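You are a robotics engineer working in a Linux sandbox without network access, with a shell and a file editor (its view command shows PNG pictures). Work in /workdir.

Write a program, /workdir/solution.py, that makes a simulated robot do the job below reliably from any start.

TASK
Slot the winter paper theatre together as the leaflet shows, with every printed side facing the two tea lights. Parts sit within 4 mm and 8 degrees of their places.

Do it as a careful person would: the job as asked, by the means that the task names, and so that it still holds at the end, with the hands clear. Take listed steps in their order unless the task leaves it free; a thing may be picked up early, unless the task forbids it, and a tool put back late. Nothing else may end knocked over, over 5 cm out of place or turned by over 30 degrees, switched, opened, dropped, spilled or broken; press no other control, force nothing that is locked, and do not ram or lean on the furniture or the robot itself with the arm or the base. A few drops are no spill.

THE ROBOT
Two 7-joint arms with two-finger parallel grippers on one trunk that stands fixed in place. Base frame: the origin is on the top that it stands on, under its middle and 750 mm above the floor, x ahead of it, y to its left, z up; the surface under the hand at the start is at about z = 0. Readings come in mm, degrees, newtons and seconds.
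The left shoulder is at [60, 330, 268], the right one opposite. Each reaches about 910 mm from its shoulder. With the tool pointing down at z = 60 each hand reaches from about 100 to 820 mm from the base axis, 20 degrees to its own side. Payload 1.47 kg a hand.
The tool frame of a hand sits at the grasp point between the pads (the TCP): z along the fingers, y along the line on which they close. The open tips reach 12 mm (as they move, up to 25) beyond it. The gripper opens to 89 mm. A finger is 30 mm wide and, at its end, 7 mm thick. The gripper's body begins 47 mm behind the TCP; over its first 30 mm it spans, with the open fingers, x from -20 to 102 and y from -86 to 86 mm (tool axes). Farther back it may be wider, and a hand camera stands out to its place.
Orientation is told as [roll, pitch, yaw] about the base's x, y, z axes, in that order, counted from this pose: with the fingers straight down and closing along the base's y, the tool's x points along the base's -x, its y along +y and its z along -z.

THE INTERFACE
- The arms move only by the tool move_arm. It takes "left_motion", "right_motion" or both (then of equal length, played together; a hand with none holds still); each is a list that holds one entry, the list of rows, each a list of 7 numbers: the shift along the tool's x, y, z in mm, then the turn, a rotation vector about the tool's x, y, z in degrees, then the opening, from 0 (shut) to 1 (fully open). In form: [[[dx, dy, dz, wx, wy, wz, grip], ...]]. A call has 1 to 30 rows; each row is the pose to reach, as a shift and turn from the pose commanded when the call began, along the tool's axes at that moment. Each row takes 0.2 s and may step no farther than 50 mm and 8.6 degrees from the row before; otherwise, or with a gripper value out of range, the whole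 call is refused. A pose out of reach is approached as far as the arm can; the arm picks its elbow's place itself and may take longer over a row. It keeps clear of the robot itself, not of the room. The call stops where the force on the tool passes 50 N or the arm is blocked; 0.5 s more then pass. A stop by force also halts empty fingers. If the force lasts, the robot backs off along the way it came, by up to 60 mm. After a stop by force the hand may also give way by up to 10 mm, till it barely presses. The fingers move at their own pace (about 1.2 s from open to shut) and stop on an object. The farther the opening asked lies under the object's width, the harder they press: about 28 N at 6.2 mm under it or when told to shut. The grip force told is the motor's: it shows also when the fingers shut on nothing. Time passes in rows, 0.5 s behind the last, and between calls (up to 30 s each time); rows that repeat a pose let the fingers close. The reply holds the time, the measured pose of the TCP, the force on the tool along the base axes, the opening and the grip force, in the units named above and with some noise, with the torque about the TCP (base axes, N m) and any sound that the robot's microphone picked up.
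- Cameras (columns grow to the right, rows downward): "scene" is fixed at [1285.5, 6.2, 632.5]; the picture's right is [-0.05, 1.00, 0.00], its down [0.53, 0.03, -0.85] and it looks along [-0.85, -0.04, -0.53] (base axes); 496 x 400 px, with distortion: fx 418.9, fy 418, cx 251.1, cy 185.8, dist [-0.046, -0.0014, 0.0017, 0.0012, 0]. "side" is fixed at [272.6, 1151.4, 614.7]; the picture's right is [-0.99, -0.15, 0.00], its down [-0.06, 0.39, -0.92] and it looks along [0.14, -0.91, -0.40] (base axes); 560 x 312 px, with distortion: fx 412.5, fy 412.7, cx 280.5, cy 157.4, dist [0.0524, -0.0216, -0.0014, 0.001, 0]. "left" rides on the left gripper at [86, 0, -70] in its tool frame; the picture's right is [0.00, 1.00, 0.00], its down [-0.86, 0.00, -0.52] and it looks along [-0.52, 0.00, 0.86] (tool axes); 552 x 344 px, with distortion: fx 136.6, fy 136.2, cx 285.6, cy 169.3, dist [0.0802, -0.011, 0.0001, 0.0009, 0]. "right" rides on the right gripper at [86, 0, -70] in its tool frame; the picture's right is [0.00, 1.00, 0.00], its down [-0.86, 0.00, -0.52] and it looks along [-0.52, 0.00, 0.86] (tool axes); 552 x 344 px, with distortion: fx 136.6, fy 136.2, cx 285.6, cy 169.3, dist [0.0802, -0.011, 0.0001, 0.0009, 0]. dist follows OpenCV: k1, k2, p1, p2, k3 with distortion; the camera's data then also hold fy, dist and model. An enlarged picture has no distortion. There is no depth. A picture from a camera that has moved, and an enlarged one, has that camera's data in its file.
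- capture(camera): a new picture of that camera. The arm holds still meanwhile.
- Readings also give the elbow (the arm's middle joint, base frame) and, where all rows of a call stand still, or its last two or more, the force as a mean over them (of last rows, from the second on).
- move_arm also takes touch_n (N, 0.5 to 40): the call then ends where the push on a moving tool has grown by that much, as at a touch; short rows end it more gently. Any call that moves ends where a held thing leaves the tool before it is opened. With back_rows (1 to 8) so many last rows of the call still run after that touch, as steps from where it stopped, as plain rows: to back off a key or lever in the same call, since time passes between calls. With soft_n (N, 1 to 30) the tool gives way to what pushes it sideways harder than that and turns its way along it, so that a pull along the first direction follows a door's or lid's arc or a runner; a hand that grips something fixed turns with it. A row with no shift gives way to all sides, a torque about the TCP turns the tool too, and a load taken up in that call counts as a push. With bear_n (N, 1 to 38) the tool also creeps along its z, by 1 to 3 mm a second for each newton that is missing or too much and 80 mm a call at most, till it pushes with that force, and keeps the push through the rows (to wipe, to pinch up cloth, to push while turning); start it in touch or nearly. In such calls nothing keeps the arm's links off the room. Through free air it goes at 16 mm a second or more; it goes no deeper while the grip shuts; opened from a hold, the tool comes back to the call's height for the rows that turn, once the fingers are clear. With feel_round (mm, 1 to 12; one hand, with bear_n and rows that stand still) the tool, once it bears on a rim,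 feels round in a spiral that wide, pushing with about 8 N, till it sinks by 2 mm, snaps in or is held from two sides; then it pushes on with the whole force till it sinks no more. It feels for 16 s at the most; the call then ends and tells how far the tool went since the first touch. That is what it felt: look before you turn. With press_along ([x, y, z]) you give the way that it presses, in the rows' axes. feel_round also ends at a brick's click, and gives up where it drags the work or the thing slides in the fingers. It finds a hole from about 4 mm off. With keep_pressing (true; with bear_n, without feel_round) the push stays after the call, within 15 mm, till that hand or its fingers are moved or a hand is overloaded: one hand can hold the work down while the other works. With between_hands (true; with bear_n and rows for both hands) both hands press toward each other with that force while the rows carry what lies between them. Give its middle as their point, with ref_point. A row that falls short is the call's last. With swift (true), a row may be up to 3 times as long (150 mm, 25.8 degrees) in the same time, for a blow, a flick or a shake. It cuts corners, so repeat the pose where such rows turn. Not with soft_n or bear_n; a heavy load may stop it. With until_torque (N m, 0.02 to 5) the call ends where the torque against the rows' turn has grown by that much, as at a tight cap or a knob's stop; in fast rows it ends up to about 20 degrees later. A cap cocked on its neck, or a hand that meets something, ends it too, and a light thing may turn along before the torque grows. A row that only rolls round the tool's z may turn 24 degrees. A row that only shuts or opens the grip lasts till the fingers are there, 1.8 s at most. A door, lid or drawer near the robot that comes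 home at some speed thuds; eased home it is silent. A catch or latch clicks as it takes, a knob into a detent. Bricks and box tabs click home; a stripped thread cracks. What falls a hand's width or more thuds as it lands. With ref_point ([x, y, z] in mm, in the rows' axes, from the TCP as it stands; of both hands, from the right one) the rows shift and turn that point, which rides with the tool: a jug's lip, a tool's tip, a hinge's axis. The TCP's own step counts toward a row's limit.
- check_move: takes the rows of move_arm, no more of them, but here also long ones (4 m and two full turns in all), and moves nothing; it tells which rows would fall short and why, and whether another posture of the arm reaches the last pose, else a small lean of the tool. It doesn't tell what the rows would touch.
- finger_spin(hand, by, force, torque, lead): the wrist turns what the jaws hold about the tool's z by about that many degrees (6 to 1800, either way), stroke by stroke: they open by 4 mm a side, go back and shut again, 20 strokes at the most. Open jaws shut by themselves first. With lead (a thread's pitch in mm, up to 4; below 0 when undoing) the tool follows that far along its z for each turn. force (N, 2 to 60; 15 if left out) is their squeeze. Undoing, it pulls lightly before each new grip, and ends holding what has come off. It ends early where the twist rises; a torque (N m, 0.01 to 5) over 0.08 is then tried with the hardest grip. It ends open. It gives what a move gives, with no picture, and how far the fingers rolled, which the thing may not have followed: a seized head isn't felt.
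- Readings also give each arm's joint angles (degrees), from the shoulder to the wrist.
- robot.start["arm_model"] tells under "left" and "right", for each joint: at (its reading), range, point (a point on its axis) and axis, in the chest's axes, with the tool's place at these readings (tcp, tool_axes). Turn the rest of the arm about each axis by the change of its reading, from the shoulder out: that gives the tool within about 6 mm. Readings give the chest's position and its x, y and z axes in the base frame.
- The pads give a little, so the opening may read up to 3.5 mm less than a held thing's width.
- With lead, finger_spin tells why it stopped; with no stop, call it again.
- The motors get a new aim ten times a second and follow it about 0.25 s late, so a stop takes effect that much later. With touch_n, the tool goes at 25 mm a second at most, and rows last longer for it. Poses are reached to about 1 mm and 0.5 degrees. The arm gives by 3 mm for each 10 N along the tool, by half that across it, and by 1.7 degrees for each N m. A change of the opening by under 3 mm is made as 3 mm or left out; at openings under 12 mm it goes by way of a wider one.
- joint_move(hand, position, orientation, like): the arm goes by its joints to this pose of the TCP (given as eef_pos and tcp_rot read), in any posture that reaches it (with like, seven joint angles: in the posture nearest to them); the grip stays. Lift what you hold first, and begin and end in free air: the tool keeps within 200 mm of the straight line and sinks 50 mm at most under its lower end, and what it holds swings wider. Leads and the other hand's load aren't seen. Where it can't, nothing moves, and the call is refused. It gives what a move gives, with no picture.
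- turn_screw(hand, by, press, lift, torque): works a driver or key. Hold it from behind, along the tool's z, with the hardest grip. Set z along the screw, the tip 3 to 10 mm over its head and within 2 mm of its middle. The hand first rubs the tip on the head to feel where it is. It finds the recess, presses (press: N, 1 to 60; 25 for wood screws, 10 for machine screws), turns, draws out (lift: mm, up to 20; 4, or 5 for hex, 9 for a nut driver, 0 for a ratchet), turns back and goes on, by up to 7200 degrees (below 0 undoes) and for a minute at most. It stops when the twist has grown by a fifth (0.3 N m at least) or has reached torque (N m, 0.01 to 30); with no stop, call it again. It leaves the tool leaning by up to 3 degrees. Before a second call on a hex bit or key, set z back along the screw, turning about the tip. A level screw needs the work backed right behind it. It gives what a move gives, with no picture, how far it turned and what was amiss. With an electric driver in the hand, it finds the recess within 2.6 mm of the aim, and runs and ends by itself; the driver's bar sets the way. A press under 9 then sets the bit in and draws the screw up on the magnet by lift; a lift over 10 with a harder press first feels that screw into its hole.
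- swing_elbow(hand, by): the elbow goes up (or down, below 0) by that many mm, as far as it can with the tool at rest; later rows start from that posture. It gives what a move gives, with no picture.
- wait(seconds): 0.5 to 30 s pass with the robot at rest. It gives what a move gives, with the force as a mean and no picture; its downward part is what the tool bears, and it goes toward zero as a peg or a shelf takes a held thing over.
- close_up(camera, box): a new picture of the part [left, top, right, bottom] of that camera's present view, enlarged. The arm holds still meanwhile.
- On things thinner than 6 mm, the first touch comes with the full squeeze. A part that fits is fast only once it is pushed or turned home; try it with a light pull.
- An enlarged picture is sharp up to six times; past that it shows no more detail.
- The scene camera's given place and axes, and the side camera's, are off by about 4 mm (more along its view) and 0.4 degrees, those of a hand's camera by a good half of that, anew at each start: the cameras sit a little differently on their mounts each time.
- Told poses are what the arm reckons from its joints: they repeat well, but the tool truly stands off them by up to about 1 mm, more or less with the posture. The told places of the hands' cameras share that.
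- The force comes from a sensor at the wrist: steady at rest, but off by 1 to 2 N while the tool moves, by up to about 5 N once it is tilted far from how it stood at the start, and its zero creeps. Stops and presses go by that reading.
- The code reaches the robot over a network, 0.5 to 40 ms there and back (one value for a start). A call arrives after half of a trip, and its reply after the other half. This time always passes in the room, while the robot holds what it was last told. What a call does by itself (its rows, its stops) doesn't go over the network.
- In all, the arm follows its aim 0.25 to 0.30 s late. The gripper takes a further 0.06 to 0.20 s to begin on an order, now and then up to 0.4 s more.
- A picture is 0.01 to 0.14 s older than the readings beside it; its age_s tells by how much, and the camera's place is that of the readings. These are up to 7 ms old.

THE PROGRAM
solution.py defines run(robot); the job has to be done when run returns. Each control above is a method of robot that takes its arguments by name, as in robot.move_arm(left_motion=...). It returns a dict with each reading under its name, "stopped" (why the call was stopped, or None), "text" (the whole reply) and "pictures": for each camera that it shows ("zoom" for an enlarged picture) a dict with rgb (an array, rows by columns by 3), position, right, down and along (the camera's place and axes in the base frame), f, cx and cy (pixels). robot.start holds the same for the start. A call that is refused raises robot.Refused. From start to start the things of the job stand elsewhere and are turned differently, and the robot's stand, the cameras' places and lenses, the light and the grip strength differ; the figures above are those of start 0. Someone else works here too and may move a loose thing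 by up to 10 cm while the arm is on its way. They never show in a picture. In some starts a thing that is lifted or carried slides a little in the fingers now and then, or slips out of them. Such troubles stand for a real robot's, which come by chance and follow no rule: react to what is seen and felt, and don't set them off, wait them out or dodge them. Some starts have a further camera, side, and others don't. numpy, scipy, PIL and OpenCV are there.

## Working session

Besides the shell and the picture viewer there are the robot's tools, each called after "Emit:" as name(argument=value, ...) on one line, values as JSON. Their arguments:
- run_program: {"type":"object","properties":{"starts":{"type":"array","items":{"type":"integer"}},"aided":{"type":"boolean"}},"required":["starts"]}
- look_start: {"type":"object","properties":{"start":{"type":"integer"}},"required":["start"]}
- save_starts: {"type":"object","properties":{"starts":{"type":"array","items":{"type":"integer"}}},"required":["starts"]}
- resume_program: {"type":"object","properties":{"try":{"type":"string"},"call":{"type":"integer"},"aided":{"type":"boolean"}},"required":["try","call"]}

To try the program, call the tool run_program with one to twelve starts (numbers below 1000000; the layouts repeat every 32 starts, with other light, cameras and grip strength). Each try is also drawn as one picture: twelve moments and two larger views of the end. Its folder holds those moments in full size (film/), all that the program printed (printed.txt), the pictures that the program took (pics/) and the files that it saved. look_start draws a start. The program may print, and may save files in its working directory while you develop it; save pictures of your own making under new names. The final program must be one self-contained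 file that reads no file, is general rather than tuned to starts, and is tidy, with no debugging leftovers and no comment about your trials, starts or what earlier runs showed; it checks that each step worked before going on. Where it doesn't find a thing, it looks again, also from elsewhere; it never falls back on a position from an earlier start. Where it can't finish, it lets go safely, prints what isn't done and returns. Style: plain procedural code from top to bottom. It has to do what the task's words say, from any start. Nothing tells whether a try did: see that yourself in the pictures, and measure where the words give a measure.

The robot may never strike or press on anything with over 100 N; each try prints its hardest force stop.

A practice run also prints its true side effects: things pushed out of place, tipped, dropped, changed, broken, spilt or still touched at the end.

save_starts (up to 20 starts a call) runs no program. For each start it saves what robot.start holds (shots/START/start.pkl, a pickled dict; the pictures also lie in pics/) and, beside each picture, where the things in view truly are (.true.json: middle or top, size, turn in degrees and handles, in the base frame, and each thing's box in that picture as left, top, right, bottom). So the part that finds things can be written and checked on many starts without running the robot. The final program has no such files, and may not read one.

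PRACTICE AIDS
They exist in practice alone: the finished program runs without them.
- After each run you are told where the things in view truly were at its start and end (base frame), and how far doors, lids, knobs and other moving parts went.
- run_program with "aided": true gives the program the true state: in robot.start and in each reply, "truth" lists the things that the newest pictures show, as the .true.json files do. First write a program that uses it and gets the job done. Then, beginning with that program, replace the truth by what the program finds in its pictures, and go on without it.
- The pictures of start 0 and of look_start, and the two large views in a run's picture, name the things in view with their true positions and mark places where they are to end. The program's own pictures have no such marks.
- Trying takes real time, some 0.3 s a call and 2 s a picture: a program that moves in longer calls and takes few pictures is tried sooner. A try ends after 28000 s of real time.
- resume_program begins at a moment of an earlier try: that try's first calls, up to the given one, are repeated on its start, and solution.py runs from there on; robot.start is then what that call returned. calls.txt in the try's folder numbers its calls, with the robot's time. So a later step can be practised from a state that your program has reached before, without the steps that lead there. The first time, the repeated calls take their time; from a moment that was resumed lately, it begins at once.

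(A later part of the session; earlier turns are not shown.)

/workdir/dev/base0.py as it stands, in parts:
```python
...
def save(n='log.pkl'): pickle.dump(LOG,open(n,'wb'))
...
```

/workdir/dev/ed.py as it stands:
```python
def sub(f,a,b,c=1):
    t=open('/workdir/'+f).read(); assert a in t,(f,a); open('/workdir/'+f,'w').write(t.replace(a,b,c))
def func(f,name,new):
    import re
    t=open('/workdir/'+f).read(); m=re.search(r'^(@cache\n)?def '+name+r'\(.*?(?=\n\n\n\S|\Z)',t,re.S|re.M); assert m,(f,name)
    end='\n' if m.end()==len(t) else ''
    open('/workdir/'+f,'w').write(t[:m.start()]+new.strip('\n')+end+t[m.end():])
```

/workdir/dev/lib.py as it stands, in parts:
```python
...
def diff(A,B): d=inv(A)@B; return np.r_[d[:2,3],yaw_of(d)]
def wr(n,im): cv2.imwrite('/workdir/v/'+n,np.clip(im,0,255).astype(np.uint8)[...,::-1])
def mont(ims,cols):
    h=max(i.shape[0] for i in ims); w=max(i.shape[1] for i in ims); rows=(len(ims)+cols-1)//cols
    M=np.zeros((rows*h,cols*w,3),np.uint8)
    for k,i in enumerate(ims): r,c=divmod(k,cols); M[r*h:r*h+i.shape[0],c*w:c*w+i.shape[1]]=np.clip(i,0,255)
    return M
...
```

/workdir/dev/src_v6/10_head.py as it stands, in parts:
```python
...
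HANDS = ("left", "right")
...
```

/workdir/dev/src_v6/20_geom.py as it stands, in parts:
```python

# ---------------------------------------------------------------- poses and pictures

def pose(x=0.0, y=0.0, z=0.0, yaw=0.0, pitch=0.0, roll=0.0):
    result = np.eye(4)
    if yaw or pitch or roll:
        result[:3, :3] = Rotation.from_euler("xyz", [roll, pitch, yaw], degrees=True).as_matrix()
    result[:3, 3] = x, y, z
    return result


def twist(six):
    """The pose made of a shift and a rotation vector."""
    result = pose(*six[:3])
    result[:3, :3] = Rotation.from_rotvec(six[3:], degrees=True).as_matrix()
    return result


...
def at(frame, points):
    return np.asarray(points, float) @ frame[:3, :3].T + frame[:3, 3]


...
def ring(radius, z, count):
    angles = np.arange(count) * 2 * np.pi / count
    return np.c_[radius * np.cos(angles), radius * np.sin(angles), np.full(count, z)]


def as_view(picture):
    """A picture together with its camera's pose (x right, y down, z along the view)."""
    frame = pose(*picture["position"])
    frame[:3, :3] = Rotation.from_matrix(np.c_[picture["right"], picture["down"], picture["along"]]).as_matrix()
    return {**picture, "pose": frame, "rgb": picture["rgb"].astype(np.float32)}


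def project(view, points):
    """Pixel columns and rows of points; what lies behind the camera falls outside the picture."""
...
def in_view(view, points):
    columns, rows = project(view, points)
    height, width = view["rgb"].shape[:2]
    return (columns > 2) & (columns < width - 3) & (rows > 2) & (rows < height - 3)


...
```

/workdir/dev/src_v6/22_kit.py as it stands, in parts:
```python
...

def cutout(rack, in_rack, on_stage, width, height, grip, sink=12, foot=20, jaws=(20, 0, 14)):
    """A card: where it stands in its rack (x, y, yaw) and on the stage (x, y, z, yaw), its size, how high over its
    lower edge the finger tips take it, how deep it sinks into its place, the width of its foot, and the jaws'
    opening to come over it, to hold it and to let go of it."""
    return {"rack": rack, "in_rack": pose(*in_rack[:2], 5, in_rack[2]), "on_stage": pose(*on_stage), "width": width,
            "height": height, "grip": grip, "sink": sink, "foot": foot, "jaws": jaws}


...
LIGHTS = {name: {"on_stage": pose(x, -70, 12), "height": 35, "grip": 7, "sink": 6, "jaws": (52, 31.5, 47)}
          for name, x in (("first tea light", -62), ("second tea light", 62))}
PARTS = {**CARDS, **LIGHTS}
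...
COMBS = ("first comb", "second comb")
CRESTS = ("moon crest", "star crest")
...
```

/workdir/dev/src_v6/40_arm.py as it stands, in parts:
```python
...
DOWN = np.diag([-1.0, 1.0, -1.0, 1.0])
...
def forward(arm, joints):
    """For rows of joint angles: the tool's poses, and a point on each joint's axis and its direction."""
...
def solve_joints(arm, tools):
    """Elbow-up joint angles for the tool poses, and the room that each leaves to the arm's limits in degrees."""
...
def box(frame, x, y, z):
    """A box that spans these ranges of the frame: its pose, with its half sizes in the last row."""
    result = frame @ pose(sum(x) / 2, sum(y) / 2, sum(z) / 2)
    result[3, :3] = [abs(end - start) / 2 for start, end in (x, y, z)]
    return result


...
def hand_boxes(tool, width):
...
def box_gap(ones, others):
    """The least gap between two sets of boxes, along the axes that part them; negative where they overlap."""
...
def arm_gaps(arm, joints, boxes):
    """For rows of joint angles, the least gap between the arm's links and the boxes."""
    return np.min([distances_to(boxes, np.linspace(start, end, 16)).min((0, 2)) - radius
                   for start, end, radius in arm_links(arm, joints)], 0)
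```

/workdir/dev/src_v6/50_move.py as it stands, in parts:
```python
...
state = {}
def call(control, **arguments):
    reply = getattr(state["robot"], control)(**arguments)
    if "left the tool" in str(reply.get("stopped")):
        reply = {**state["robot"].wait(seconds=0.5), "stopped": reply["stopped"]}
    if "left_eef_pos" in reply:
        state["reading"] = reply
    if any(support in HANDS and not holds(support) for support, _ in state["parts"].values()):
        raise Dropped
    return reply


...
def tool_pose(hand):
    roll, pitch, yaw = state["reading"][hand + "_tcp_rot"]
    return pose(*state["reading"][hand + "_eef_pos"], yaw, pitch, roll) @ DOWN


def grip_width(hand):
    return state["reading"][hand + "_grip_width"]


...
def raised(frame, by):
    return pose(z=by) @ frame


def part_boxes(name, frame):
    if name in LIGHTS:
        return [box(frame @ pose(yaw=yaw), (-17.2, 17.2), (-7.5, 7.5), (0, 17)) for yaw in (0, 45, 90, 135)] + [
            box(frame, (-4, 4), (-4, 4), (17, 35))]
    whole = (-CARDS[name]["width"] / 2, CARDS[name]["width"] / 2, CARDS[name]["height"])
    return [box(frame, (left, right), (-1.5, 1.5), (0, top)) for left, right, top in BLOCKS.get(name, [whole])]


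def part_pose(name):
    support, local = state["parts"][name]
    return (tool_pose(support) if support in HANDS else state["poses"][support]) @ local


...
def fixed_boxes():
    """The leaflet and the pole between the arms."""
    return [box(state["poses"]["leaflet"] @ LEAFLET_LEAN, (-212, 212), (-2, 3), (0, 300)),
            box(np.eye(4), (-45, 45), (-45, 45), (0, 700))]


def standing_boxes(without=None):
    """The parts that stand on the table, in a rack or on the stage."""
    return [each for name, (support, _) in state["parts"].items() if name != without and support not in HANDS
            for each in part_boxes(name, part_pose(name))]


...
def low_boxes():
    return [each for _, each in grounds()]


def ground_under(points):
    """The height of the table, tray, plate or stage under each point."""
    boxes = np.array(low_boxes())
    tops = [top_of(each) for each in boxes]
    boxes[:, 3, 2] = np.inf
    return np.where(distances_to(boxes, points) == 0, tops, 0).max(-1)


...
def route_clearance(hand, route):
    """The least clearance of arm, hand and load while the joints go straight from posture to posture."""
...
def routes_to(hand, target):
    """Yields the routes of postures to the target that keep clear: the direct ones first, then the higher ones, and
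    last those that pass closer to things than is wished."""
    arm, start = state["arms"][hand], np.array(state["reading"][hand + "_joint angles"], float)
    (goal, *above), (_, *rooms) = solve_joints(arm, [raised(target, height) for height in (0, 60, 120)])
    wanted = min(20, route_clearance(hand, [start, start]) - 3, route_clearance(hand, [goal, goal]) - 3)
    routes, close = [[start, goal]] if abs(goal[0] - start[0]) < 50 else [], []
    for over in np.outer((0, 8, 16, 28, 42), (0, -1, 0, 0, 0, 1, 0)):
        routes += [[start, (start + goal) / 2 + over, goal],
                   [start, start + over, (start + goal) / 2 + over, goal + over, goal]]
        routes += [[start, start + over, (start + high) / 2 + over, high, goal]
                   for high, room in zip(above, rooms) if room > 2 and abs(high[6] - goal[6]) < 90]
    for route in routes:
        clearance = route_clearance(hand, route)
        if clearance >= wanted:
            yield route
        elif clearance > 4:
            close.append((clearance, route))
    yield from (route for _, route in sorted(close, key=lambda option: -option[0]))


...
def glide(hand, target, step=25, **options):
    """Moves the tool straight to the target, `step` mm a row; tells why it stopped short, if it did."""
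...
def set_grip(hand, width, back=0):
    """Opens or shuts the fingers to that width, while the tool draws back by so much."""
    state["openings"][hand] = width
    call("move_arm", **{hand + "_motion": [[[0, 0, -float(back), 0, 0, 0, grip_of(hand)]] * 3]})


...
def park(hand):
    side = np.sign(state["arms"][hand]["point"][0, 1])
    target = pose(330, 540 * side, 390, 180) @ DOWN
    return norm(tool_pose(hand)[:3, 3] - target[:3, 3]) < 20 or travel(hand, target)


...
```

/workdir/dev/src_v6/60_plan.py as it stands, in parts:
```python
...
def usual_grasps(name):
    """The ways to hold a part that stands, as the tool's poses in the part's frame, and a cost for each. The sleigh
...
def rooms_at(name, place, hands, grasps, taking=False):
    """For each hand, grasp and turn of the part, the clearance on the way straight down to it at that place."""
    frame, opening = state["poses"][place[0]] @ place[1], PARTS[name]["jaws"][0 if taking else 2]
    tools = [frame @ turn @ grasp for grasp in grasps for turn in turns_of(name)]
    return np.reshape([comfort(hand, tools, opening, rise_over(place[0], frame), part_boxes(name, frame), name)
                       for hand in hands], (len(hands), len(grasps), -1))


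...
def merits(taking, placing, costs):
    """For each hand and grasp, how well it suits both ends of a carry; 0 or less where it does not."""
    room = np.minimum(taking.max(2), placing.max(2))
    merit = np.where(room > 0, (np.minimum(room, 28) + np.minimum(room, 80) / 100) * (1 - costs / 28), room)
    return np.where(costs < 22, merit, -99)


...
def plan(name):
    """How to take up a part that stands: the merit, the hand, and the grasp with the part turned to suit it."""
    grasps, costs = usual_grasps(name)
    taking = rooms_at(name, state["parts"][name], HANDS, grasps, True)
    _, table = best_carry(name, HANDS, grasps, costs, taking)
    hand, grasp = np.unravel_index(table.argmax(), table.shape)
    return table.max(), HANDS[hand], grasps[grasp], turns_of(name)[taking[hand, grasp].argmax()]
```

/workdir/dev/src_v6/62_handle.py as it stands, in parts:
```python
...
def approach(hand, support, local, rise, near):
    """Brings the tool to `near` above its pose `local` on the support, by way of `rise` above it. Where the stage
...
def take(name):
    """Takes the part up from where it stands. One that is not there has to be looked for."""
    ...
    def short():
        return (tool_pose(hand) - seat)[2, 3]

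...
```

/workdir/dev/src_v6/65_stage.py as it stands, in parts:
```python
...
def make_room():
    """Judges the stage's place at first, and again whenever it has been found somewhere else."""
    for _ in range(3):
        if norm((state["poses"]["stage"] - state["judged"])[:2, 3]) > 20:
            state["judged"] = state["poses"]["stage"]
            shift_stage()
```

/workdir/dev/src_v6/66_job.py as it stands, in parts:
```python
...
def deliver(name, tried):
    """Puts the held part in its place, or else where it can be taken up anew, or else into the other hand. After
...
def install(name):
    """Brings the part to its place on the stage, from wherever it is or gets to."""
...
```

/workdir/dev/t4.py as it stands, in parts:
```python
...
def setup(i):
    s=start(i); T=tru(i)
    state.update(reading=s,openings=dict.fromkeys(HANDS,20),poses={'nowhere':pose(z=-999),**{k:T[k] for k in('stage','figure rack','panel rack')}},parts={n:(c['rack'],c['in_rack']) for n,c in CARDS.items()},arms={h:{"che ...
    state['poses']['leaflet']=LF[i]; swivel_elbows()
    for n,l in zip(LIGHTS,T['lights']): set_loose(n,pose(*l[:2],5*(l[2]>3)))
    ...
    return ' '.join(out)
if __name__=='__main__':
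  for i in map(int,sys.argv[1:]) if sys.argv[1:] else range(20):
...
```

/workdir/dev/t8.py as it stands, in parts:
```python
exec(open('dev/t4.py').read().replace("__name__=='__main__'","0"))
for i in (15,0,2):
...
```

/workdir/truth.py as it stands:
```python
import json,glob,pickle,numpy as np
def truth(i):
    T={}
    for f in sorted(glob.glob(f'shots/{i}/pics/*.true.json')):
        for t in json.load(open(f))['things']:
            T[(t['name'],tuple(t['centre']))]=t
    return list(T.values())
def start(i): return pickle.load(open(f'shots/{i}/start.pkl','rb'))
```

```bash
cd /workdir && cat > dev/mock.py <<'E'
"""kinematic mock: planning and routes without vision.  mock.py [-v] seeds...   (seed<32: layout as is)"""
import os; os.environ['OMP_NUM_THREADS']=os.environ['OPENBLAS_NUM_THREADS']='1'
exec(open('dev/t4.py').read().replace("__name__=='__main__'","0"))
import builtins,traceback
VERB='-v' in sys.argv; LOG=[]
def print(*a,**k):
    LOG.append(' '.join(map(str,a)))
    if VERB: builtins.print(*a,**k)
class Mock:
    class Refused(Exception): pass
    def __init__(s,st): s.r={k:v for k,v in st.items() if k not in('pictures','arm_model')}; s.r['stopped']=None; s.over=[]; s.n=0; s.refusals=0; s.short=[]
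    def put(s,hand,tool,J):
        s.r=dict(s.r); s.r[hand+'_eef_pos']=tool[:3,3].tolist(); s.r[hand+'_tcp_rot']=Rotation.from_matrix((tool@DOWN)[:3,:3]).as_euler('xyz',degrees=True).tolist(); s.r[hand+'_joint angles']=list(J)
    def joint_move(s,hand,position,orientation,like):
        s.n+=1; arm=state['arms'][hand]; T=forward(arm,np.linspace(s.r[hand+'_joint angles'],like,30))[0]; P=T[:,:3,3]; d=P[-1]-P[0]
        t=np.clip((P-P[0])@d/(d@d+1e-9),0,1)
        if norm(P-P[0]-t[:,None]*d,axis=1).max()>200 or P[:,2].min()<min(P[0,2],P[-1,2])-50 or (np.array(like)<arm['range'][:,0]).any() or (np.array(like)>arm['range'][:,1]).any(): s.refusals+=1; raise s.Refused('path')
        for n,(sup,loc) in state['parts'].items():
            if sup==hand:
                m=at(inv(state['poses']['stage']),(T@loc)[:,:3,3]); s.over.append((n,(norm(np.diff(m,axis=0),axis=1)*((np.abs(m[1:,0])<85)&(m[1:,1]>-45)&(m[1:,1]<95))).sum()))
        s.put(hand,pose(*position,*orientation[::-1])@DOWN,like); return s.r
    def move_arm(s,**k):
        s.n+=1
        for hand in HANDS:
            if hand+'_motion' in k:
                tool=tool_pose(hand)@twist(np.array(k[hand+'_motion'][0][-1][:6])); J,room=solve_joints(state['arms'][hand],[tool])
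                if room[0]<-2: s.short.append((hand,round(room[0])))
                s.put(hand,tool,J[0]); w=state['openings'][hand]; s.r[hand+'_grip_width']={0:2.7,35:38.8,31.5:35.4}.get(w,w)
        return s.r
    def wait(s,seconds): return s.r
def still_there(*a): return True
def in_place(*a): return True
def search(*a): return True
def lower(hand,support,local,back,on_top): glide(hand,state['poses'][support]@local); return 0
def free(boxes,others,gap): return box_gap(boxes,others)>gap
def foot(): return [box(state['poses']['leaflet'],(-212,212),(-2,186),(0,30)),fixed_boxes()[1]]+[box(pose(*a['point'][0,:2]),(-65,65),(-65,65),(0,100)) for a in state['arms'].values()]
def layout(seed):
    setup(seed%32); P=state['poses']; rng=np.random.default_rng(seed); state['judged']=np.eye(4)
    state['cameras']={k:as_view(v) for k,v in start(seed%32)['pictures'].items()}
    for h in HANDS: state['cameras'][h]['pose']=inv(tool_pose(h))@state['cameras'][h]['pose']
    if seed>=32:
        S=P['stage']
        for _ in range(3000):
            P['stage']=pose(*rng.uniform(-70,70,2)*(rng.random()<.7))@S@pose(yaw=rng.uniform(0,360))
            if free([low_boxes()[1]],low_boxes()[2:]+foot()+standing_boxes(),10) and P['stage'][0,3]<590: break
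        else: P['stage']=S
        for n in LIGHTS:
            L=P[n]
            for _ in range(300*(rng.random()<.5)):
                P[n]=pose(*L[:2,3]+rng.uniform(-70,70,2)); g=ground_under(at(P[n],ring(22,0,8))); P[n][2,3]=g[0]
                if np.ptp(g)==0 and g[0]<6 and P[n][0,3]<680 and free(part_boxes(n,P[n]),foot()+standing_boxes(n),15): break
            else: P[n]=L
    state['robot']=Mock(state['reading']); state['reading']=state['robot'].r
    for h in HANDS: glide(h,raised(tool_pose(h),400-tool_pose(h)[2,3])); set_grip(h,20)
    return state['robot']
def job(seed):
    t=time.time(); LOG.clear(); R=layout(seed); S=state['poses']['stage']; res='ok'
    try:
        for h in HANDS:
            if not park(h): print('NOPARK',h)
        for name in PARTS:
            make_room(); install(name)
        for name in CRESTS:
            grasps,costs=usual_grasps(name); rooms=rooms_at(name,state['parts'][name],HANDS,grasps,True); T=merits(rooms,rooms,costs)
            set_grip(HANDS[T.max(1).argmax()],20); approach(HANDS[T.max(1).argmax()],'stage',state['parts'][name][1]@grasps[T.max(0).argmax()],80,70)
    except Unfinished as e: res=f'FAIL {name}: {e}'
    except Exception as e: res='CRASH '+traceback.format_exc()[-300:]
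    ms=[(int(m),n) for n,m in re.findall(r'^(.*) (?:left|right) merit (-?\d+)','\n'.join(LOG),re.M)]
    over={n:round(sum(d for k,d in R.over if k==n)) for n in list(PARTS)[13:]}
    builtins.print(seed,res,'| low',[m for m in ms if m[0]<6],'shift',diff(S,state['poses']['stage']).round().astype(int).tolist(),'over',list(over.values()),'ref',R.refusals,'short',R.short[:3],[l for l in LOG if 'NOPARK' in l],round(time.time()-t),'s',flush=True)
if __name__=='__main__':
    for a in sys.argv[1:]:
        if a[0]!='-':
            for seed in (range(*map(int,a.split(':'))) if ':' in a else [int(a)]): job(seed)
E
(timeout 500 python dev/mock.py -v 21 > /tmp/m21.txt 2>&1 &  timeout 500 python dev/mock.py -v 29 > /tmp/m29.txt 2>&1; wait); grep -v deliver /tmp/m21.txt | cut -c1-200 | tail -16; tail -8 /tmp/m29.txt | cut -c1-200
```

```text
   gripped [-0.  0.  0.  0.  0. -0.] 2.7 0.1
first comb right merit 28 grasp [ 0.  0. 43.  0.  0.  0.]
   gripped [-0.  0.  0.  0.  0. -0.] 2.7 0.1
second comb right merit 28 grasp [ 0.  0. 43.  0.  0.  0.]
   gripped [-0.  0.  0.  0.  0. -0.] 2.7 0.1
moon crest right merit 28 grasp [ 0.  0. 36.  0.  0.  0.]
   gripped [0. 0. 0. 0. 0. 0.] 2.7 0.1
star crest right merit 28 grasp [ 0.  0. 38.  0.  0.  0.]
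   gripped [0. 0. 0. 0. 0. 0.] 2.7 0.1
sleigh right merit 25 grasp [ -3.  -2.  47.   5. -26.  91.]
   gripped [ 0. -0. -0.  0.  0. -0.] 38.8 0.1
first tea light right merit 28 grasp [ -0. -12.  35.  16. -16.  89.]
   gripped [ 0.  0.  0.  0. -0. -0.] 35.4 0.1
second tea light right merit 27 grasp [ -0. -12.  35.  16. -16.  89.]
   gripped [ 0. -0.  0. -0.  0. -0.] 35.4 0.1
21 ok | low [] shift [0, 36, 0] over [0, 0, 0] ref 0 short [] [] 35 s
   deliver sleigh left stage [  0. -70.] [[19.]]
first tea light left merit 28 grasp [ -0. -12.  35.  16. -16.  89.]
   gripped [ 0.  0. -0.  0.  0.  0.] 35.4 0.1
   deliver first tea light left stage [-62. -70.] [[22.]]
second tea light left merit 0 grasp [ -0. -12.  35.  16. -16.  89.]
   gripped [-0.  0. -0.  0. -0. -0.] 35.4 0.1
   deliver second tea light left stage [ 62. -70.] [[22.]]
29 ok | low [(0, 'second tea light')] shift [0, 0, 0] over [0, 0, 54] ref 0 short [] [] 15 s
```

```bash
cd /workdir && cat > dev/k1.py <<'E'
exec(open('dev/mock.py').read().replace("__name__=='__main__'","0"))
P=builtins.print
layout(21); state['poses']['stage']=pose(533,-253,0,-121)
for n in list(PARTS)[:9]: state['parts'][n]=('stage',PARTS[n]['on_stage'])
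for n in COMBS:
    g,c=usual_grasps(n); P(n,'taking',rooms_at(n,state['parts'][n],['right'],g,True)[0].round().T.tolist(),'placing',rooms_at(n,('stage',PARTS[n]['on_stage']),['right'],g)[0].round().T.tolist())
    T=part_pose(n)@g[2]
    for t in (T,part_pose(n)@pose(yaw=180)@g[2]):
        P('   box gaps',[round(box_gap([b],standing_boxes(n)),1) for b in hand_boxes(t,20)], 'arm', arm_gaps(state['arms']['right'],solve_joints(state['arms']['right'],[t])[0],standing_boxes(n)).round())
# 29
for dx,dy in ((0,0),(-2,0),(0,-2),(2,2),(-3,-3)):
    layout(29)
    for n in list(PARTS)[:15]: state['parts'][n]=('stage',PARTS[n]['on_stage'])
    for h in HANDS: park(h)
    n='second tea light'; state['poses'][n]=pose(45+dx,79+dy); m,h,g,turn=plan(n)
    try:
        take(n); J=np.array(state['reading'][h+'_joint angles']); P(dx,dy,round(m,1),h,J.round(),'clear at start',route_clearance(h,[J,J]).round(1)); deliver(n,[])
    except Unfinished as e: P('   ',e)
E
python dev/k1.py; sed -n 490,506p runs/044_start29/calls.txt | tr '\n' ';'; for k in $(ls runs/044_start29/pics | sort -n | grep zoom.json | tail -2); do cat runs/044_start29/pics/$k; echo; done
```

```text
 0 l28 l22 l25 l22 r22 r14 r21 r11 r18 r28 r27 l28 l25 r23 l28 L14 [0, 35] stage in leaflet [ -22. -238. -111.]
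 1 l29 l28 l29 l29 r28 r29 r29 r29 r29 r29 r28 l28 l28 l27 l28 L14 [35, 35] stage in leaflet [  17. -251. -103.]
 2 l28 l25 l25 l22 r25 r19 r25 r12 r22 r28 r28 l27 l25 r27 l27 l21 [0, 35] stage in leaflet [   7. -161.   84.]
 3 l29 l29 l29 l29 r29 r29 r29 r29 r29 r29 r29 l28 l28 L 5 l 9 l 9 [35, 35] stage in leaflet [ -16. -172.  176.]
 4 r29 r28 r28 r28 r29 r28 r29 r28 r29 r29 r29 r28 r28 l27 l28 r28 [0, 35] stage in leaflet [   5. -239.   88.]
 5 r29 r28 r29 r28 r29 r29 r29 r28 r29 r28 r29 r28 r28 r27 r28 r27 [0, 35] stage in leaflet [  -3. -205.  136.]
 6 r28 l28 l25 l29 r28 r28 r28 r28 r28 r28 r28 l22 l28 l27 l28 l28 [0, 35] stage in leaflet [  32. -241. -160.]
 7 l29 l29 l29 l29 r29 r29 r29 r29 r29 r29 r29 l28 l28 l 8 l19 l11 [35, 35] stage in leaflet [ -61. -190.  168.]
 8 r29 l29 r29 l29 r29 r29 r29 r28 r29 r29 r29 r28 r28 l25 r24 r28 [0, 35] stage in leaflet [   1. -192. -135.]
 9 l29 r28 r29 r28 r29 r29 r29 r28 r29 r29 r29 r28 r28 r25 r25 L 5 [0, 35] stage in leaflet [ -17. -243.  -23.]
10 l29 l29 l29 l28 l28 r25 r25 r28 r29 l29 r29 l28 l28 L 0 L 1 l 6 [35, 0] stage in leaflet [  18. -155. -179.]
11 l29 l29 l29 l29 r28 r28 r28 r25 r28 r28 r28 l28 l28 l27 l28 r22 [0, 35] stage in leaflet [  59. -173.  -95.]
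12 r28 r28 l29 l29 r29 r28 r29 r28 r28 r28 r28 r28 r28 l25 l28 l28 [0, 35] stage in leaflet [  11. -146.   94.]
13 l29 l29 r28 l22 r28 r28 r28 r27 r28 r28 r28 r28 r28 r20 r27 r24 [0, 35] stage in leaflet [ -32. -193.  -78.]
14 r28 r28 r28 r27 r29 r29 r29 r28 r29 r29 r29 r28 r28 r27 r28 l28 [0, 35] stage in leaflet [ -92. -153.  101.]
15 r25 r10 r11 l14 r19 r 9 r17 r 5 r14 r25 r22 l28 r22 l20 l18 l11 [0, 35] stage in leaflet [  -5. -187. -175.]
16 l29 r28 l29 r25 r28 r28 r28 r28 r28 r28 r28 r28 r28 r20 r24 L10 [0, 35] stage in leaflet [ -33. -215.   -2.]
17 r29 r28 r29 l29 r29 r29 r29 r29 r29 r29 r29 r28 r28 l-1 r-6 r28 [0, 35] stage in leaflet [ -79. -142. -148.]
18 l29 l29 l29 l29 r29 r29 r29 r29 r29 r29 r29 l28 l28 l27 l28 l28 [35, 0] stage in leaflet [ -74. -195.   67.]
19 r29 r28 r29 r28 r29 r28 r29 r28 r29 r29 r29 r28 r28 r27 r28 l28 [0, 35] stage in leaflet [ -59. -218.   88.]
first comb taking [[-17.0, -17.0, -17.0, -17.0, -17.0], [-17.0, -17.0, -17.0, -17.0, -17.0]] placing [[55.0, 54.0, 53.0, 47.0, 40.0], [47.0, 50.0, 53.0, 54.0, 55.0]]
   box gaps [np.float64(-4.2), np.float64(-4.2), np.float64(27.7), np.float64(23.8), np.float64(30.8), np.float64(25.8), np.float64(19.8), np.float64(17.5), np.float64(12.5), np.float64(22.1)] arm [32.]
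   box gaps [np.float64(-4.2), np.float64(-4.2), np.float64(22.8), np.float64(28.5), np.float64(17.5), np.float64(12.5), np.float64(22.1), np.float64(30.8), np.float64(25.8), np.float64(19.8)] arm [32.]
second comb taking [[37.0, 42.0, 46.0, 43.0, 27.0], [27.0, 43.0, 44.0, 42.0, 37.0]] placing [[49.0, 55.0, 48.0, 36.0, 26.0], [53.0, 55.0, 55.0, 55.0, 49.0]]
   box gaps [np.float64(31.8), np.float64(31.8), np.float64(58.8), np.float64(59.8), np.float64(17.5), np.float64(12.5), np.float64(22.1), np.float64(44.5), np.float64(44.5), np.float64(44.5)] arm [56.]
   box gaps [np.float64(31.8), np.float64(31.8), np.float64(58.8), np.float64(59.8), np.float64(44.5), np.float64(44.5), np.float64(44.5), np.float64(17.5), np.float64(12.5), np.float64(22.1)] arm [56.]
0 0 -0.4 left [ 78. -43.   0. 176.  28.  43.  88.] clear at start 4.6
-2 0 -0.4 left [ 79. -43.   0. 177.  28.  43.  89.] clear at start 4.6
0 -2 -1.8 left [ 73. -41.   0. 177.  40.  45.  74.] clear at start 3.7
2 2 1.9 left [ 72. -42.   0. 177.  39.  46.  74.] clear at start 7.7
    no hand reaches both the second tea light and its place
490 864.3 s move_arm;491 865.6 s move_arm;492 868.2 s joint_move;493 869.5 s wait;494 869.5 s close_up;495 875.9 s move_arm;496 877.5 s move_arm;497 877.5 s close_up;498 879.1 s move_arm;499 882.6 s move_arm;500 883.9 s move_arm;501 885.6 s move_arm;502 887.8 s move_arm;503 887.8 s close_up;504 887.9 s close_up;505 895.5 s move_arm;506 896.4 s joint_move;{"position": [145.5, 139.3, 142.7], "right": [0.4997, -0.8662, 0.0021], "down": [-0.5414, -0.3105, 0.7813], "along": [-0.6762, -0.3915, -0.624], "f": 521.5, "cx": 282.1, "cy": 267.5, "age_s": 0.022}
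{"position": [145.5, 138.5, 114.6], "right": [0.4994, -0.8664, -0.0052], "down": [-0.5422, -0.3171, 0.7781], "along": [-0.6758, -0.3858, -0.6281], "f": 518.1, "cx": 274.5, "cy": 200.3, "age_s": 0.045}
```

```bash
cd /workdir && python - <<'E'
import sys; sys.path.insert(0,'dev')
from ed import *
sub('dev/mock.py',"if __name__=='__main__':\n    for a","if 'mock' in sys.argv[0]:\n    for a")
sub('dev/k1.py',""".replace("__name__=='__main__'","0")""","")
E
mkdir -p /tmp/mk && (nohup python dev/mock.py 32:96 > /tmp/mk/a.txt 2>&1 &) ; (nohup python dev/mock.py 96:160 > /tmp/mk/b.txt 2>&1 &)
python - <<'E'
from PIL import Image
import glob,re,os
def pics(run): return sorted(glob.glob(f'/workdir/runs/{run}/pics/*.png'),key=lambda f:int(os.path.basename(f).split('_')[0]))
fs=pics('044_start27'); print([os.path.basename(f) for f in fs[-30:]])
W=Image.new('RGB',(1650,720))
for i,f in enumerate(fs[-12:-8]):
    im=Image.open(f).convert('RGB'); s=min(550/im.width,360/im.height); W.paste(im.resize((int(im.width*s),int(im.height*s))),((i%3)*550,(i//3)*360))
for i,f in enumerate([pics('044_start29')[-2], '/workdir/shots/29/pics/000_side.png']):
    im=Image.open(f).convert('RGB'); s=min(550/im.width,360/im.height); W.paste(im.resize((int(im.width*s),int(im.height*s))),((i+1)*550,360))
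W.save('/tmp/m.png')
E
```

```text
['611_zoom.png', '614_zoom.png', '622_zoom.png', '623_zoom.png', '628_zoom.png', '630_zoom.png', '646_zoom.png', '653_zoom.png', '656_zoom.png', '660_zoom.png', '663_zoom.png', '666_zoom.png', '669_zoom.png', '672_zoom.png', '678_zoom.png', '681_zoom.png', '684_zoom.png', '687_zoom.png', '692_zoom.png', '696_zoom.png', '699_zoom.png', '703_zoom.png', '706_zoom.png', '712_zoom.png', '715_zoom.png', '719_zoom.png', '722_zoom.png', '728_zoom.png', '735_zoom.png', '738_zoom.png']
```

View /tmp/m.png

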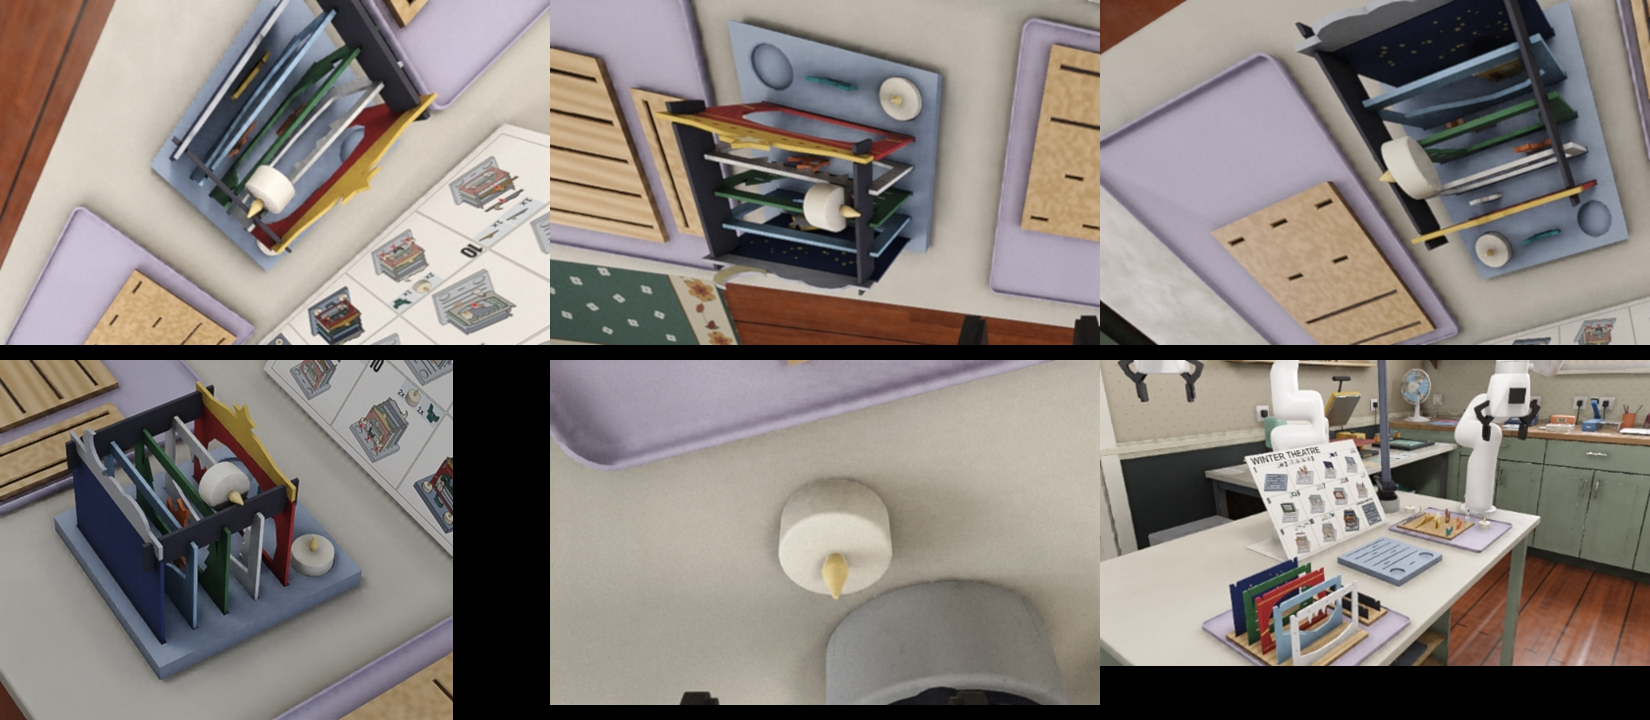

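```bash
cd /workdir && cat > dev/k2.py <<'E'
exec(open('dev/lib.py').read())
ims=[]
for i in (29,15,0,2,20,28,3,9):
    for cam,p in start(i)['pictures'].items():
        v=as_view(p)
        if cam in HANDS or not in_view(v,np.array([[0,0,0],[0,0,200.]])).all(): continue
        u,w=[float(a[0]) for a in project(v,np.array([[0,0,120.]]))]; s=5*norm(v['pose'][:3,3])/1400*420/v['f']
        M=np.array([[s,0,130-u*s],[0,s,260-w*s]]); im=cv2.warpAffine(np.clip(v['rgb'],0,255).astype(np.uint8),M,(260,480),flags=cv2.INTER_CUBIC)
        for r,z,col in ((45,0,(255,0,0)),(45,40,(255,0,0)),(30,80,(0,255,0)),(16,120,(255,255,0)),(16,220,(255,255,0))):
            P=np.c_[project(v,ring(r,z,24))]; cv2.polylines(im,[np.int32((P@M[:,:2].T+M[:,2])*8)],True,col,1,cv2.LINE_AA,3)
        ims.append(im)
wr('pole.png',mont(ims[:12],6))
E
python dev/k2.py
```

```text
(no output)
```

View /workdir/v/pole.png

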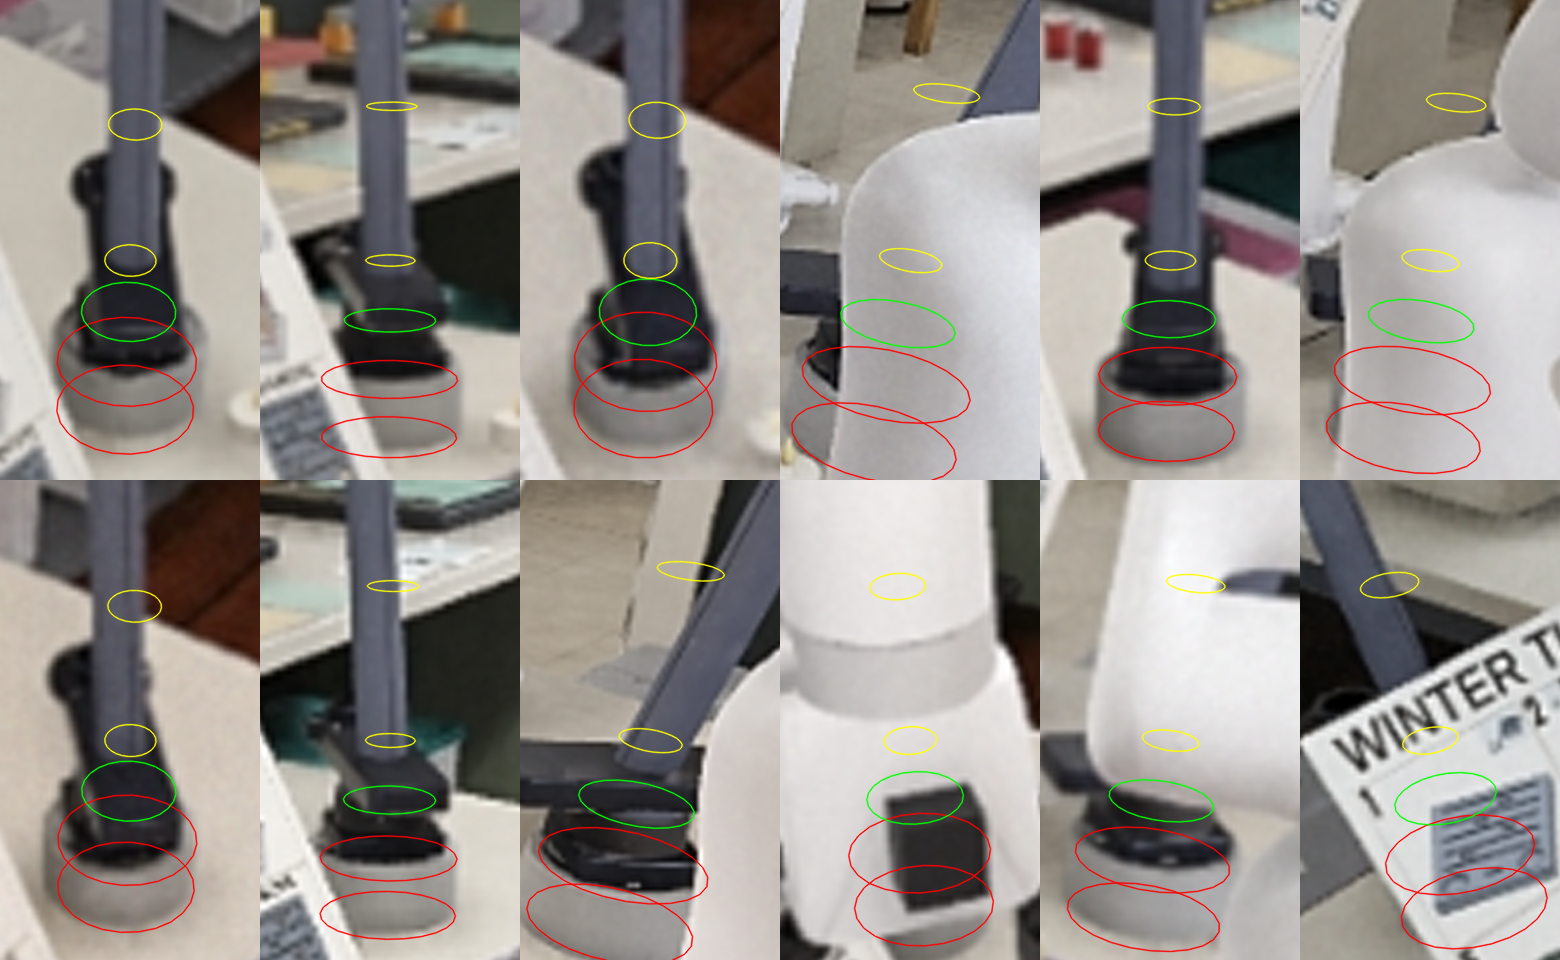

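```bash
cd /workdir && cat > dev/k2.py <<'E'
exec(open('dev/lib.py').read())
ims=[]
for i in range(32):
    p=start(i)['pictures'].get('side')
    if p is None: continue
    v=as_view(p)
    if not in_view(v,np.array([[0,0,0],[0,0,300.]])).all() or abs(v['pose'][0,2])>0.6: continue
    print(i,v['pose'][:3,3].round())
    im=cv2.resize(np.clip(v['rgb'],0,255).astype(np.uint8),None,fx=1.4,fy=1.4,interpolation=cv2.INTER_CUBIC)
    for x in range(-200,401,100):
        P=np.c_[project(v,np.array([[x,0,0],[x,0,700.]]))]*1.4; cv2.polylines(im,[np.int32(P)],False,(255,0,0) if x==0 else (0,255,0) if x>0 else (0,0,255),1)
    for z in range(0,701,100):
        P=np.c_[project(v,np.array([[-200,0,z],[400.,0,z]]))]*1.4; cv2.polylines(im,[np.int32(P)],False,(255,255,0),1)
    ims.append(im)
wr('pole.png',mont(ims[:4],2))
E
python dev/k2.py; cat /tmp/mk/*.txt | cut -c1-200
```

```text
0 [ 273. 1151.  615.]
1 [1144. 1076.  512.]
3 [805. 846. 410.]
4 [1240. 1169.  840.]
5 [976. 984. 372.]
6 [ 969. 1053.  516.]
7 [  882. -1256.   560.]
8 [  844. -1085.   410.]
9 [1020.  953.  474.]
10 [ 946. -966.  686.]
11 [ 726. -998.  382.]
12 [ 915. 1005.  408.]
13 [  867. -1085.   405.]
15 [254. 865. 500.]
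16 [832. 640. 418.]
17 [  880. -1084.   541.]
18 [ 890. 1195.  411.]
20 [353. 825. 491.]
21 [894. 604. 487.]
22 [ 883. -938.  452.]
23 [  952. -1208.   658.]
24 [1337. 1122.  824.]
26 [1119.  997.  473.]
27 [1079. 1111.  494.]
28 [ 533. 1174.  648.]
30 [ 1078. -1011.   501.]
31 [1052. -947.  488.]
32 ok | low [] shift [0, 0, 0] over [0, 0, 0] ref 0 short [] [] 16 s
96 ok | low [] shift [0, 0, 0] over [0, 0, 0] ref 0 short [] [] 17 s
97 ok | low [] shift [0, 0, 0] over [149, 172, 0] ref 0 short [] [] 16 s
```

View /workdir/v/pole.png

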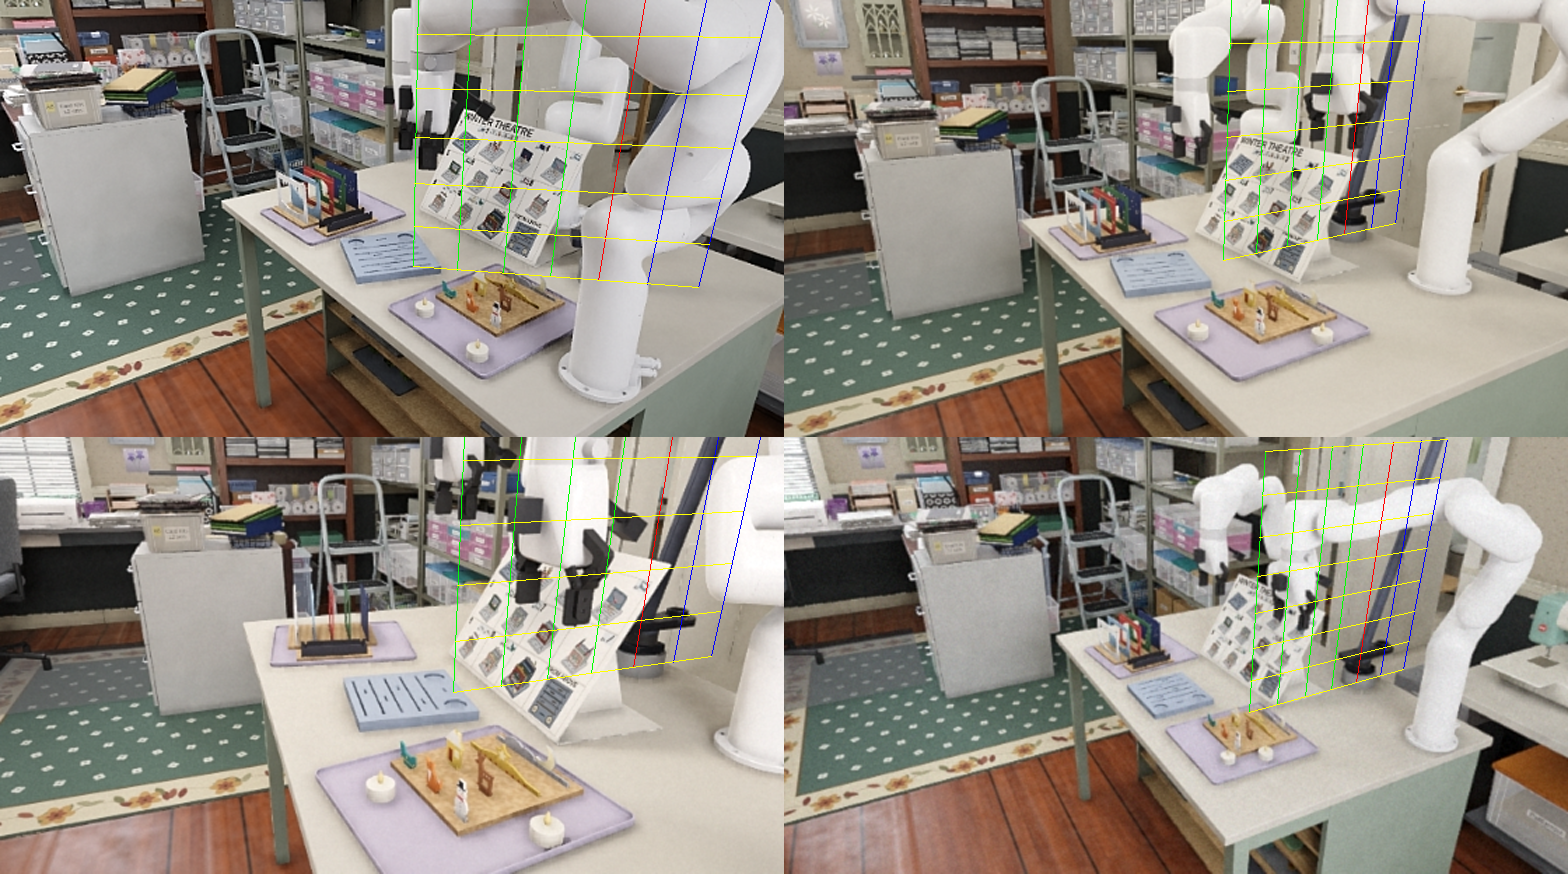

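```bash
cd /workdir && sleep 560; cat /tmp/mk/*.txt | wc -l; cat /tmp/mk/*.txt | grep -v "ok | low \[\] .* short \[\] \[\]" | cut -c1-230
```

```text
67
47 FAIL second tea light: the way to the stage is not clear | low [(5, 'icicles')] shift [0, 0, 0] over [192, 143, 0] ref 0 short [] [] 21 s
55 ok | low [(3, 'sleigh')] shift [0, 0, 0] over [228, 231, 150] ref 0 short [] [] 29 s
60 ok | low [(5, 'icicles')] shift [0, 0, 0] over [162, 177, 0] ref 0 short [('left', -3), ('left', -3)] [] 17 s
61 FAIL second tea light: the way to the stage is not clear | low [(3, 'icicles'), (0, 'second tea light')] shift [0, 0, 0] over [183, 146, 0] ref 0 short [] [] 21 s
63 ok | low [] shift [0, 0, 0] over [0, 0, 0] ref 0 short [('right', -4), ('right', -4)] [] 13 s
99 ok | low [(5, 'sleigh')] shift [0, 36, 0] over [0, 0, 147] ref 0 short [] [] 49 s
111 FAIL second tea light: the way to the second tea light is not clear | low [(5, 'icicles'), (1, 'second tea light')] shift [0, 0, 0] over [104, 13, 0] ref 0 short [] [] 31 s
124 ok | low [(5, 'icicles')] shift [25, 25, 0] over [84, 0, 187] ref 0 short [('left', -3), ('left', -3)] [] 70 s
125 ok | low [(3, 'icicles')] shift [0, 0, 0] over [0, 0, 0] ref 0 short [] [] 19 s
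127 ok | low [] shift [0, 0, 0] over [31, 9, 0] ref 0 short [('right', -4), ('right', -4)] [] 14 s
129 ok | low [] shift [0, 0, 0] over [156, 17, 176] ref 0 short [('right', -5), ('right', -5)] [] 15 s
```

```bash
cd /workdir && cat src/58_light.py | sed -n 28,62p; sed -n 1,48p src/65_stage.py
```

```text
def find_light(sightings, name, spot, reach):
    """The support for the pose that fits a tea light best within `reach` of the spot, and that pose."""
    places, random = grid(span(reach, 7), span(reach, 7), [0]) + [*spot[:2], 0], np.random.default_rng(0)
    places[:, 2] = ground_under(places)
    places = places[distances_to(standing_boxes(name), places + [0, 0, 9]).min(1) > 8]
    ways = np.r_[[(9, 0, 0)], grid([19], range(0, 360, 45), [90, 135])]
    rows = (np.pad(places, ((0, 0), (0, 2)))[:, None] + np.pad(ways, ((0, 0), (2, 0)))).reshape(-1, 5)
    for size, count in ((6, 300), (4, 150), (3, 60), (2, 30), (1.5, 20), (1, 10), (0.5, 1)):
        views = blurred(sightings, spot, 0.4 * size)
        best, scores = best_shifts(lambda each: light_match(views, each, 1.5 + 0.6 * size), rows, count)
        rows = best.repeat(4000 // count, 0)
        rows = np.r_[best, rows + random.normal(size=rows.shape) * size * [0.5, 0.5, 0.3, 4, 2]]
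    frame = pose(*best[0])
    if abs(frame[2, 2]) > 0.9:
        frame = pose(*best[0, :3])
    elif frame[2, 2] > 0.5:
        frame = frame @ pose(pitch=180)
    return scores[0], frame @ pose(z=-9)


def search_fallen_light(name):
    """Looks for a tea light round where it was last, wider and wider, and notes how it lies; tells if it shows."""
    spot, found = middle_of(name), []
    for turn, reach in SEARCHES:
        sightings = [sighting(view, name) for view in views_from_all_sides(spot, reach, turn)]
        found.append(find_light(sightings, name, spot, reach))
        print("   fallen", name, untwist(found[-1][1]).round(), round(np.degrees(np.arccos(found[-1][1][2, 2]))), round(found[-1][0], 2)); show(sightings, name, found[-1][1], "fallen")  # debug
        if found[-1][0] > 0.75:
            break
    support, frame = max(found, key=lambda option: option[0])
    if support > 0.6:
        set_loose(name, frame)
    return support > 0.6


# ---------------------------------------------------------------- making room round the stage

def ease_of(names, stage):
    """How well a hand could set each of these parts on a stage at that pose, once the earlier parts stand on it."""
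    known, eases = (state["poses"]["stage"], dict(state["parts"])), []
    state["poses"]["stage"] = stage
    for name, part in PARTS.items():
        if name in names:
            grasps, costs = usual_grasps(name)
            placing = rooms_at(name, ("stage", part["on_stage"]), HANDS, grasps)
            eases.append(merits(placing, placing, costs).max())
        state["parts"][name] = ("stage", part["on_stage"])
    state["poses"]["stage"], state["parts"] = known
    return np.array(eases)


def better_places():
    """Places close by for the stage, the best first, if some part is hard to set on it where it stands."""
    stage, waiting = state["poses"]["stage"], [name for name in PARTS if state["parts"][name][0] != "stage"]
    eases = ease_of(waiting, stage)
    print("   ease", eases.round())  # debug
    if eases.min() > 12:
        return []
    tight = [name for name, ease in zip(waiting, eases) if ease < 25]
    walls = fixed_boxes() + low_boxes()[2:] + [each for name in waiting for each in part_boxes(name, part_pose(name))]
    options = []
    for way in np.r_[ring(36, 0, 8), [[0, 0, 0]]]:
        for turn in span(22, 11):
            gaps = [box_gap([box(stage @ pose(*way * share, turn * share), (-95, 95), (-100, 100), (0, 18))], walls)
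                    for share in (0, 0.5, 1)]
            if min(gaps[1:]) >= min(gaps[0], 8):
                place = stage @ pose(*way, turn)
                options.append((min(ease_of(tight, place).min(), 20) - norm(way) / 20 - abs(turn) / 10, place))
    print("   places", [(round(e), *untwist(inv(stage) @ p)[[0, 1, 5]].round()) for e, p in sorted(options, key=lambda option: -option[0])[:4]], len(options))  # debug
    return [place for ease, place in sorted(options, key=lambda option: -option[0]) if ease > eases.min() + 2]


def shift_stage():
    """Slides the stage to a better place, if it needs one, by the wall between a well and its edge."""
    grasps = np.array([pose(x, y, 0, yaw + flip) @ finger_pose(0, 13.5, 0, 0, 26) for flip in (0, 180)
                       for x, y, yaw in ((-81, -70, 90), (81, -70, 90), (-62, -87.5, 0), (62, -87.5, 0))])
    for place in better_places():
        rooms = np.array([np.minimum(*(comfort(hand, raised(frame @ grasps, 6), 33, 80)
                                       for frame in (state["poses"]["stage"], place))) for hand in HANDS])
        if rooms.max() > 5:
            break
```

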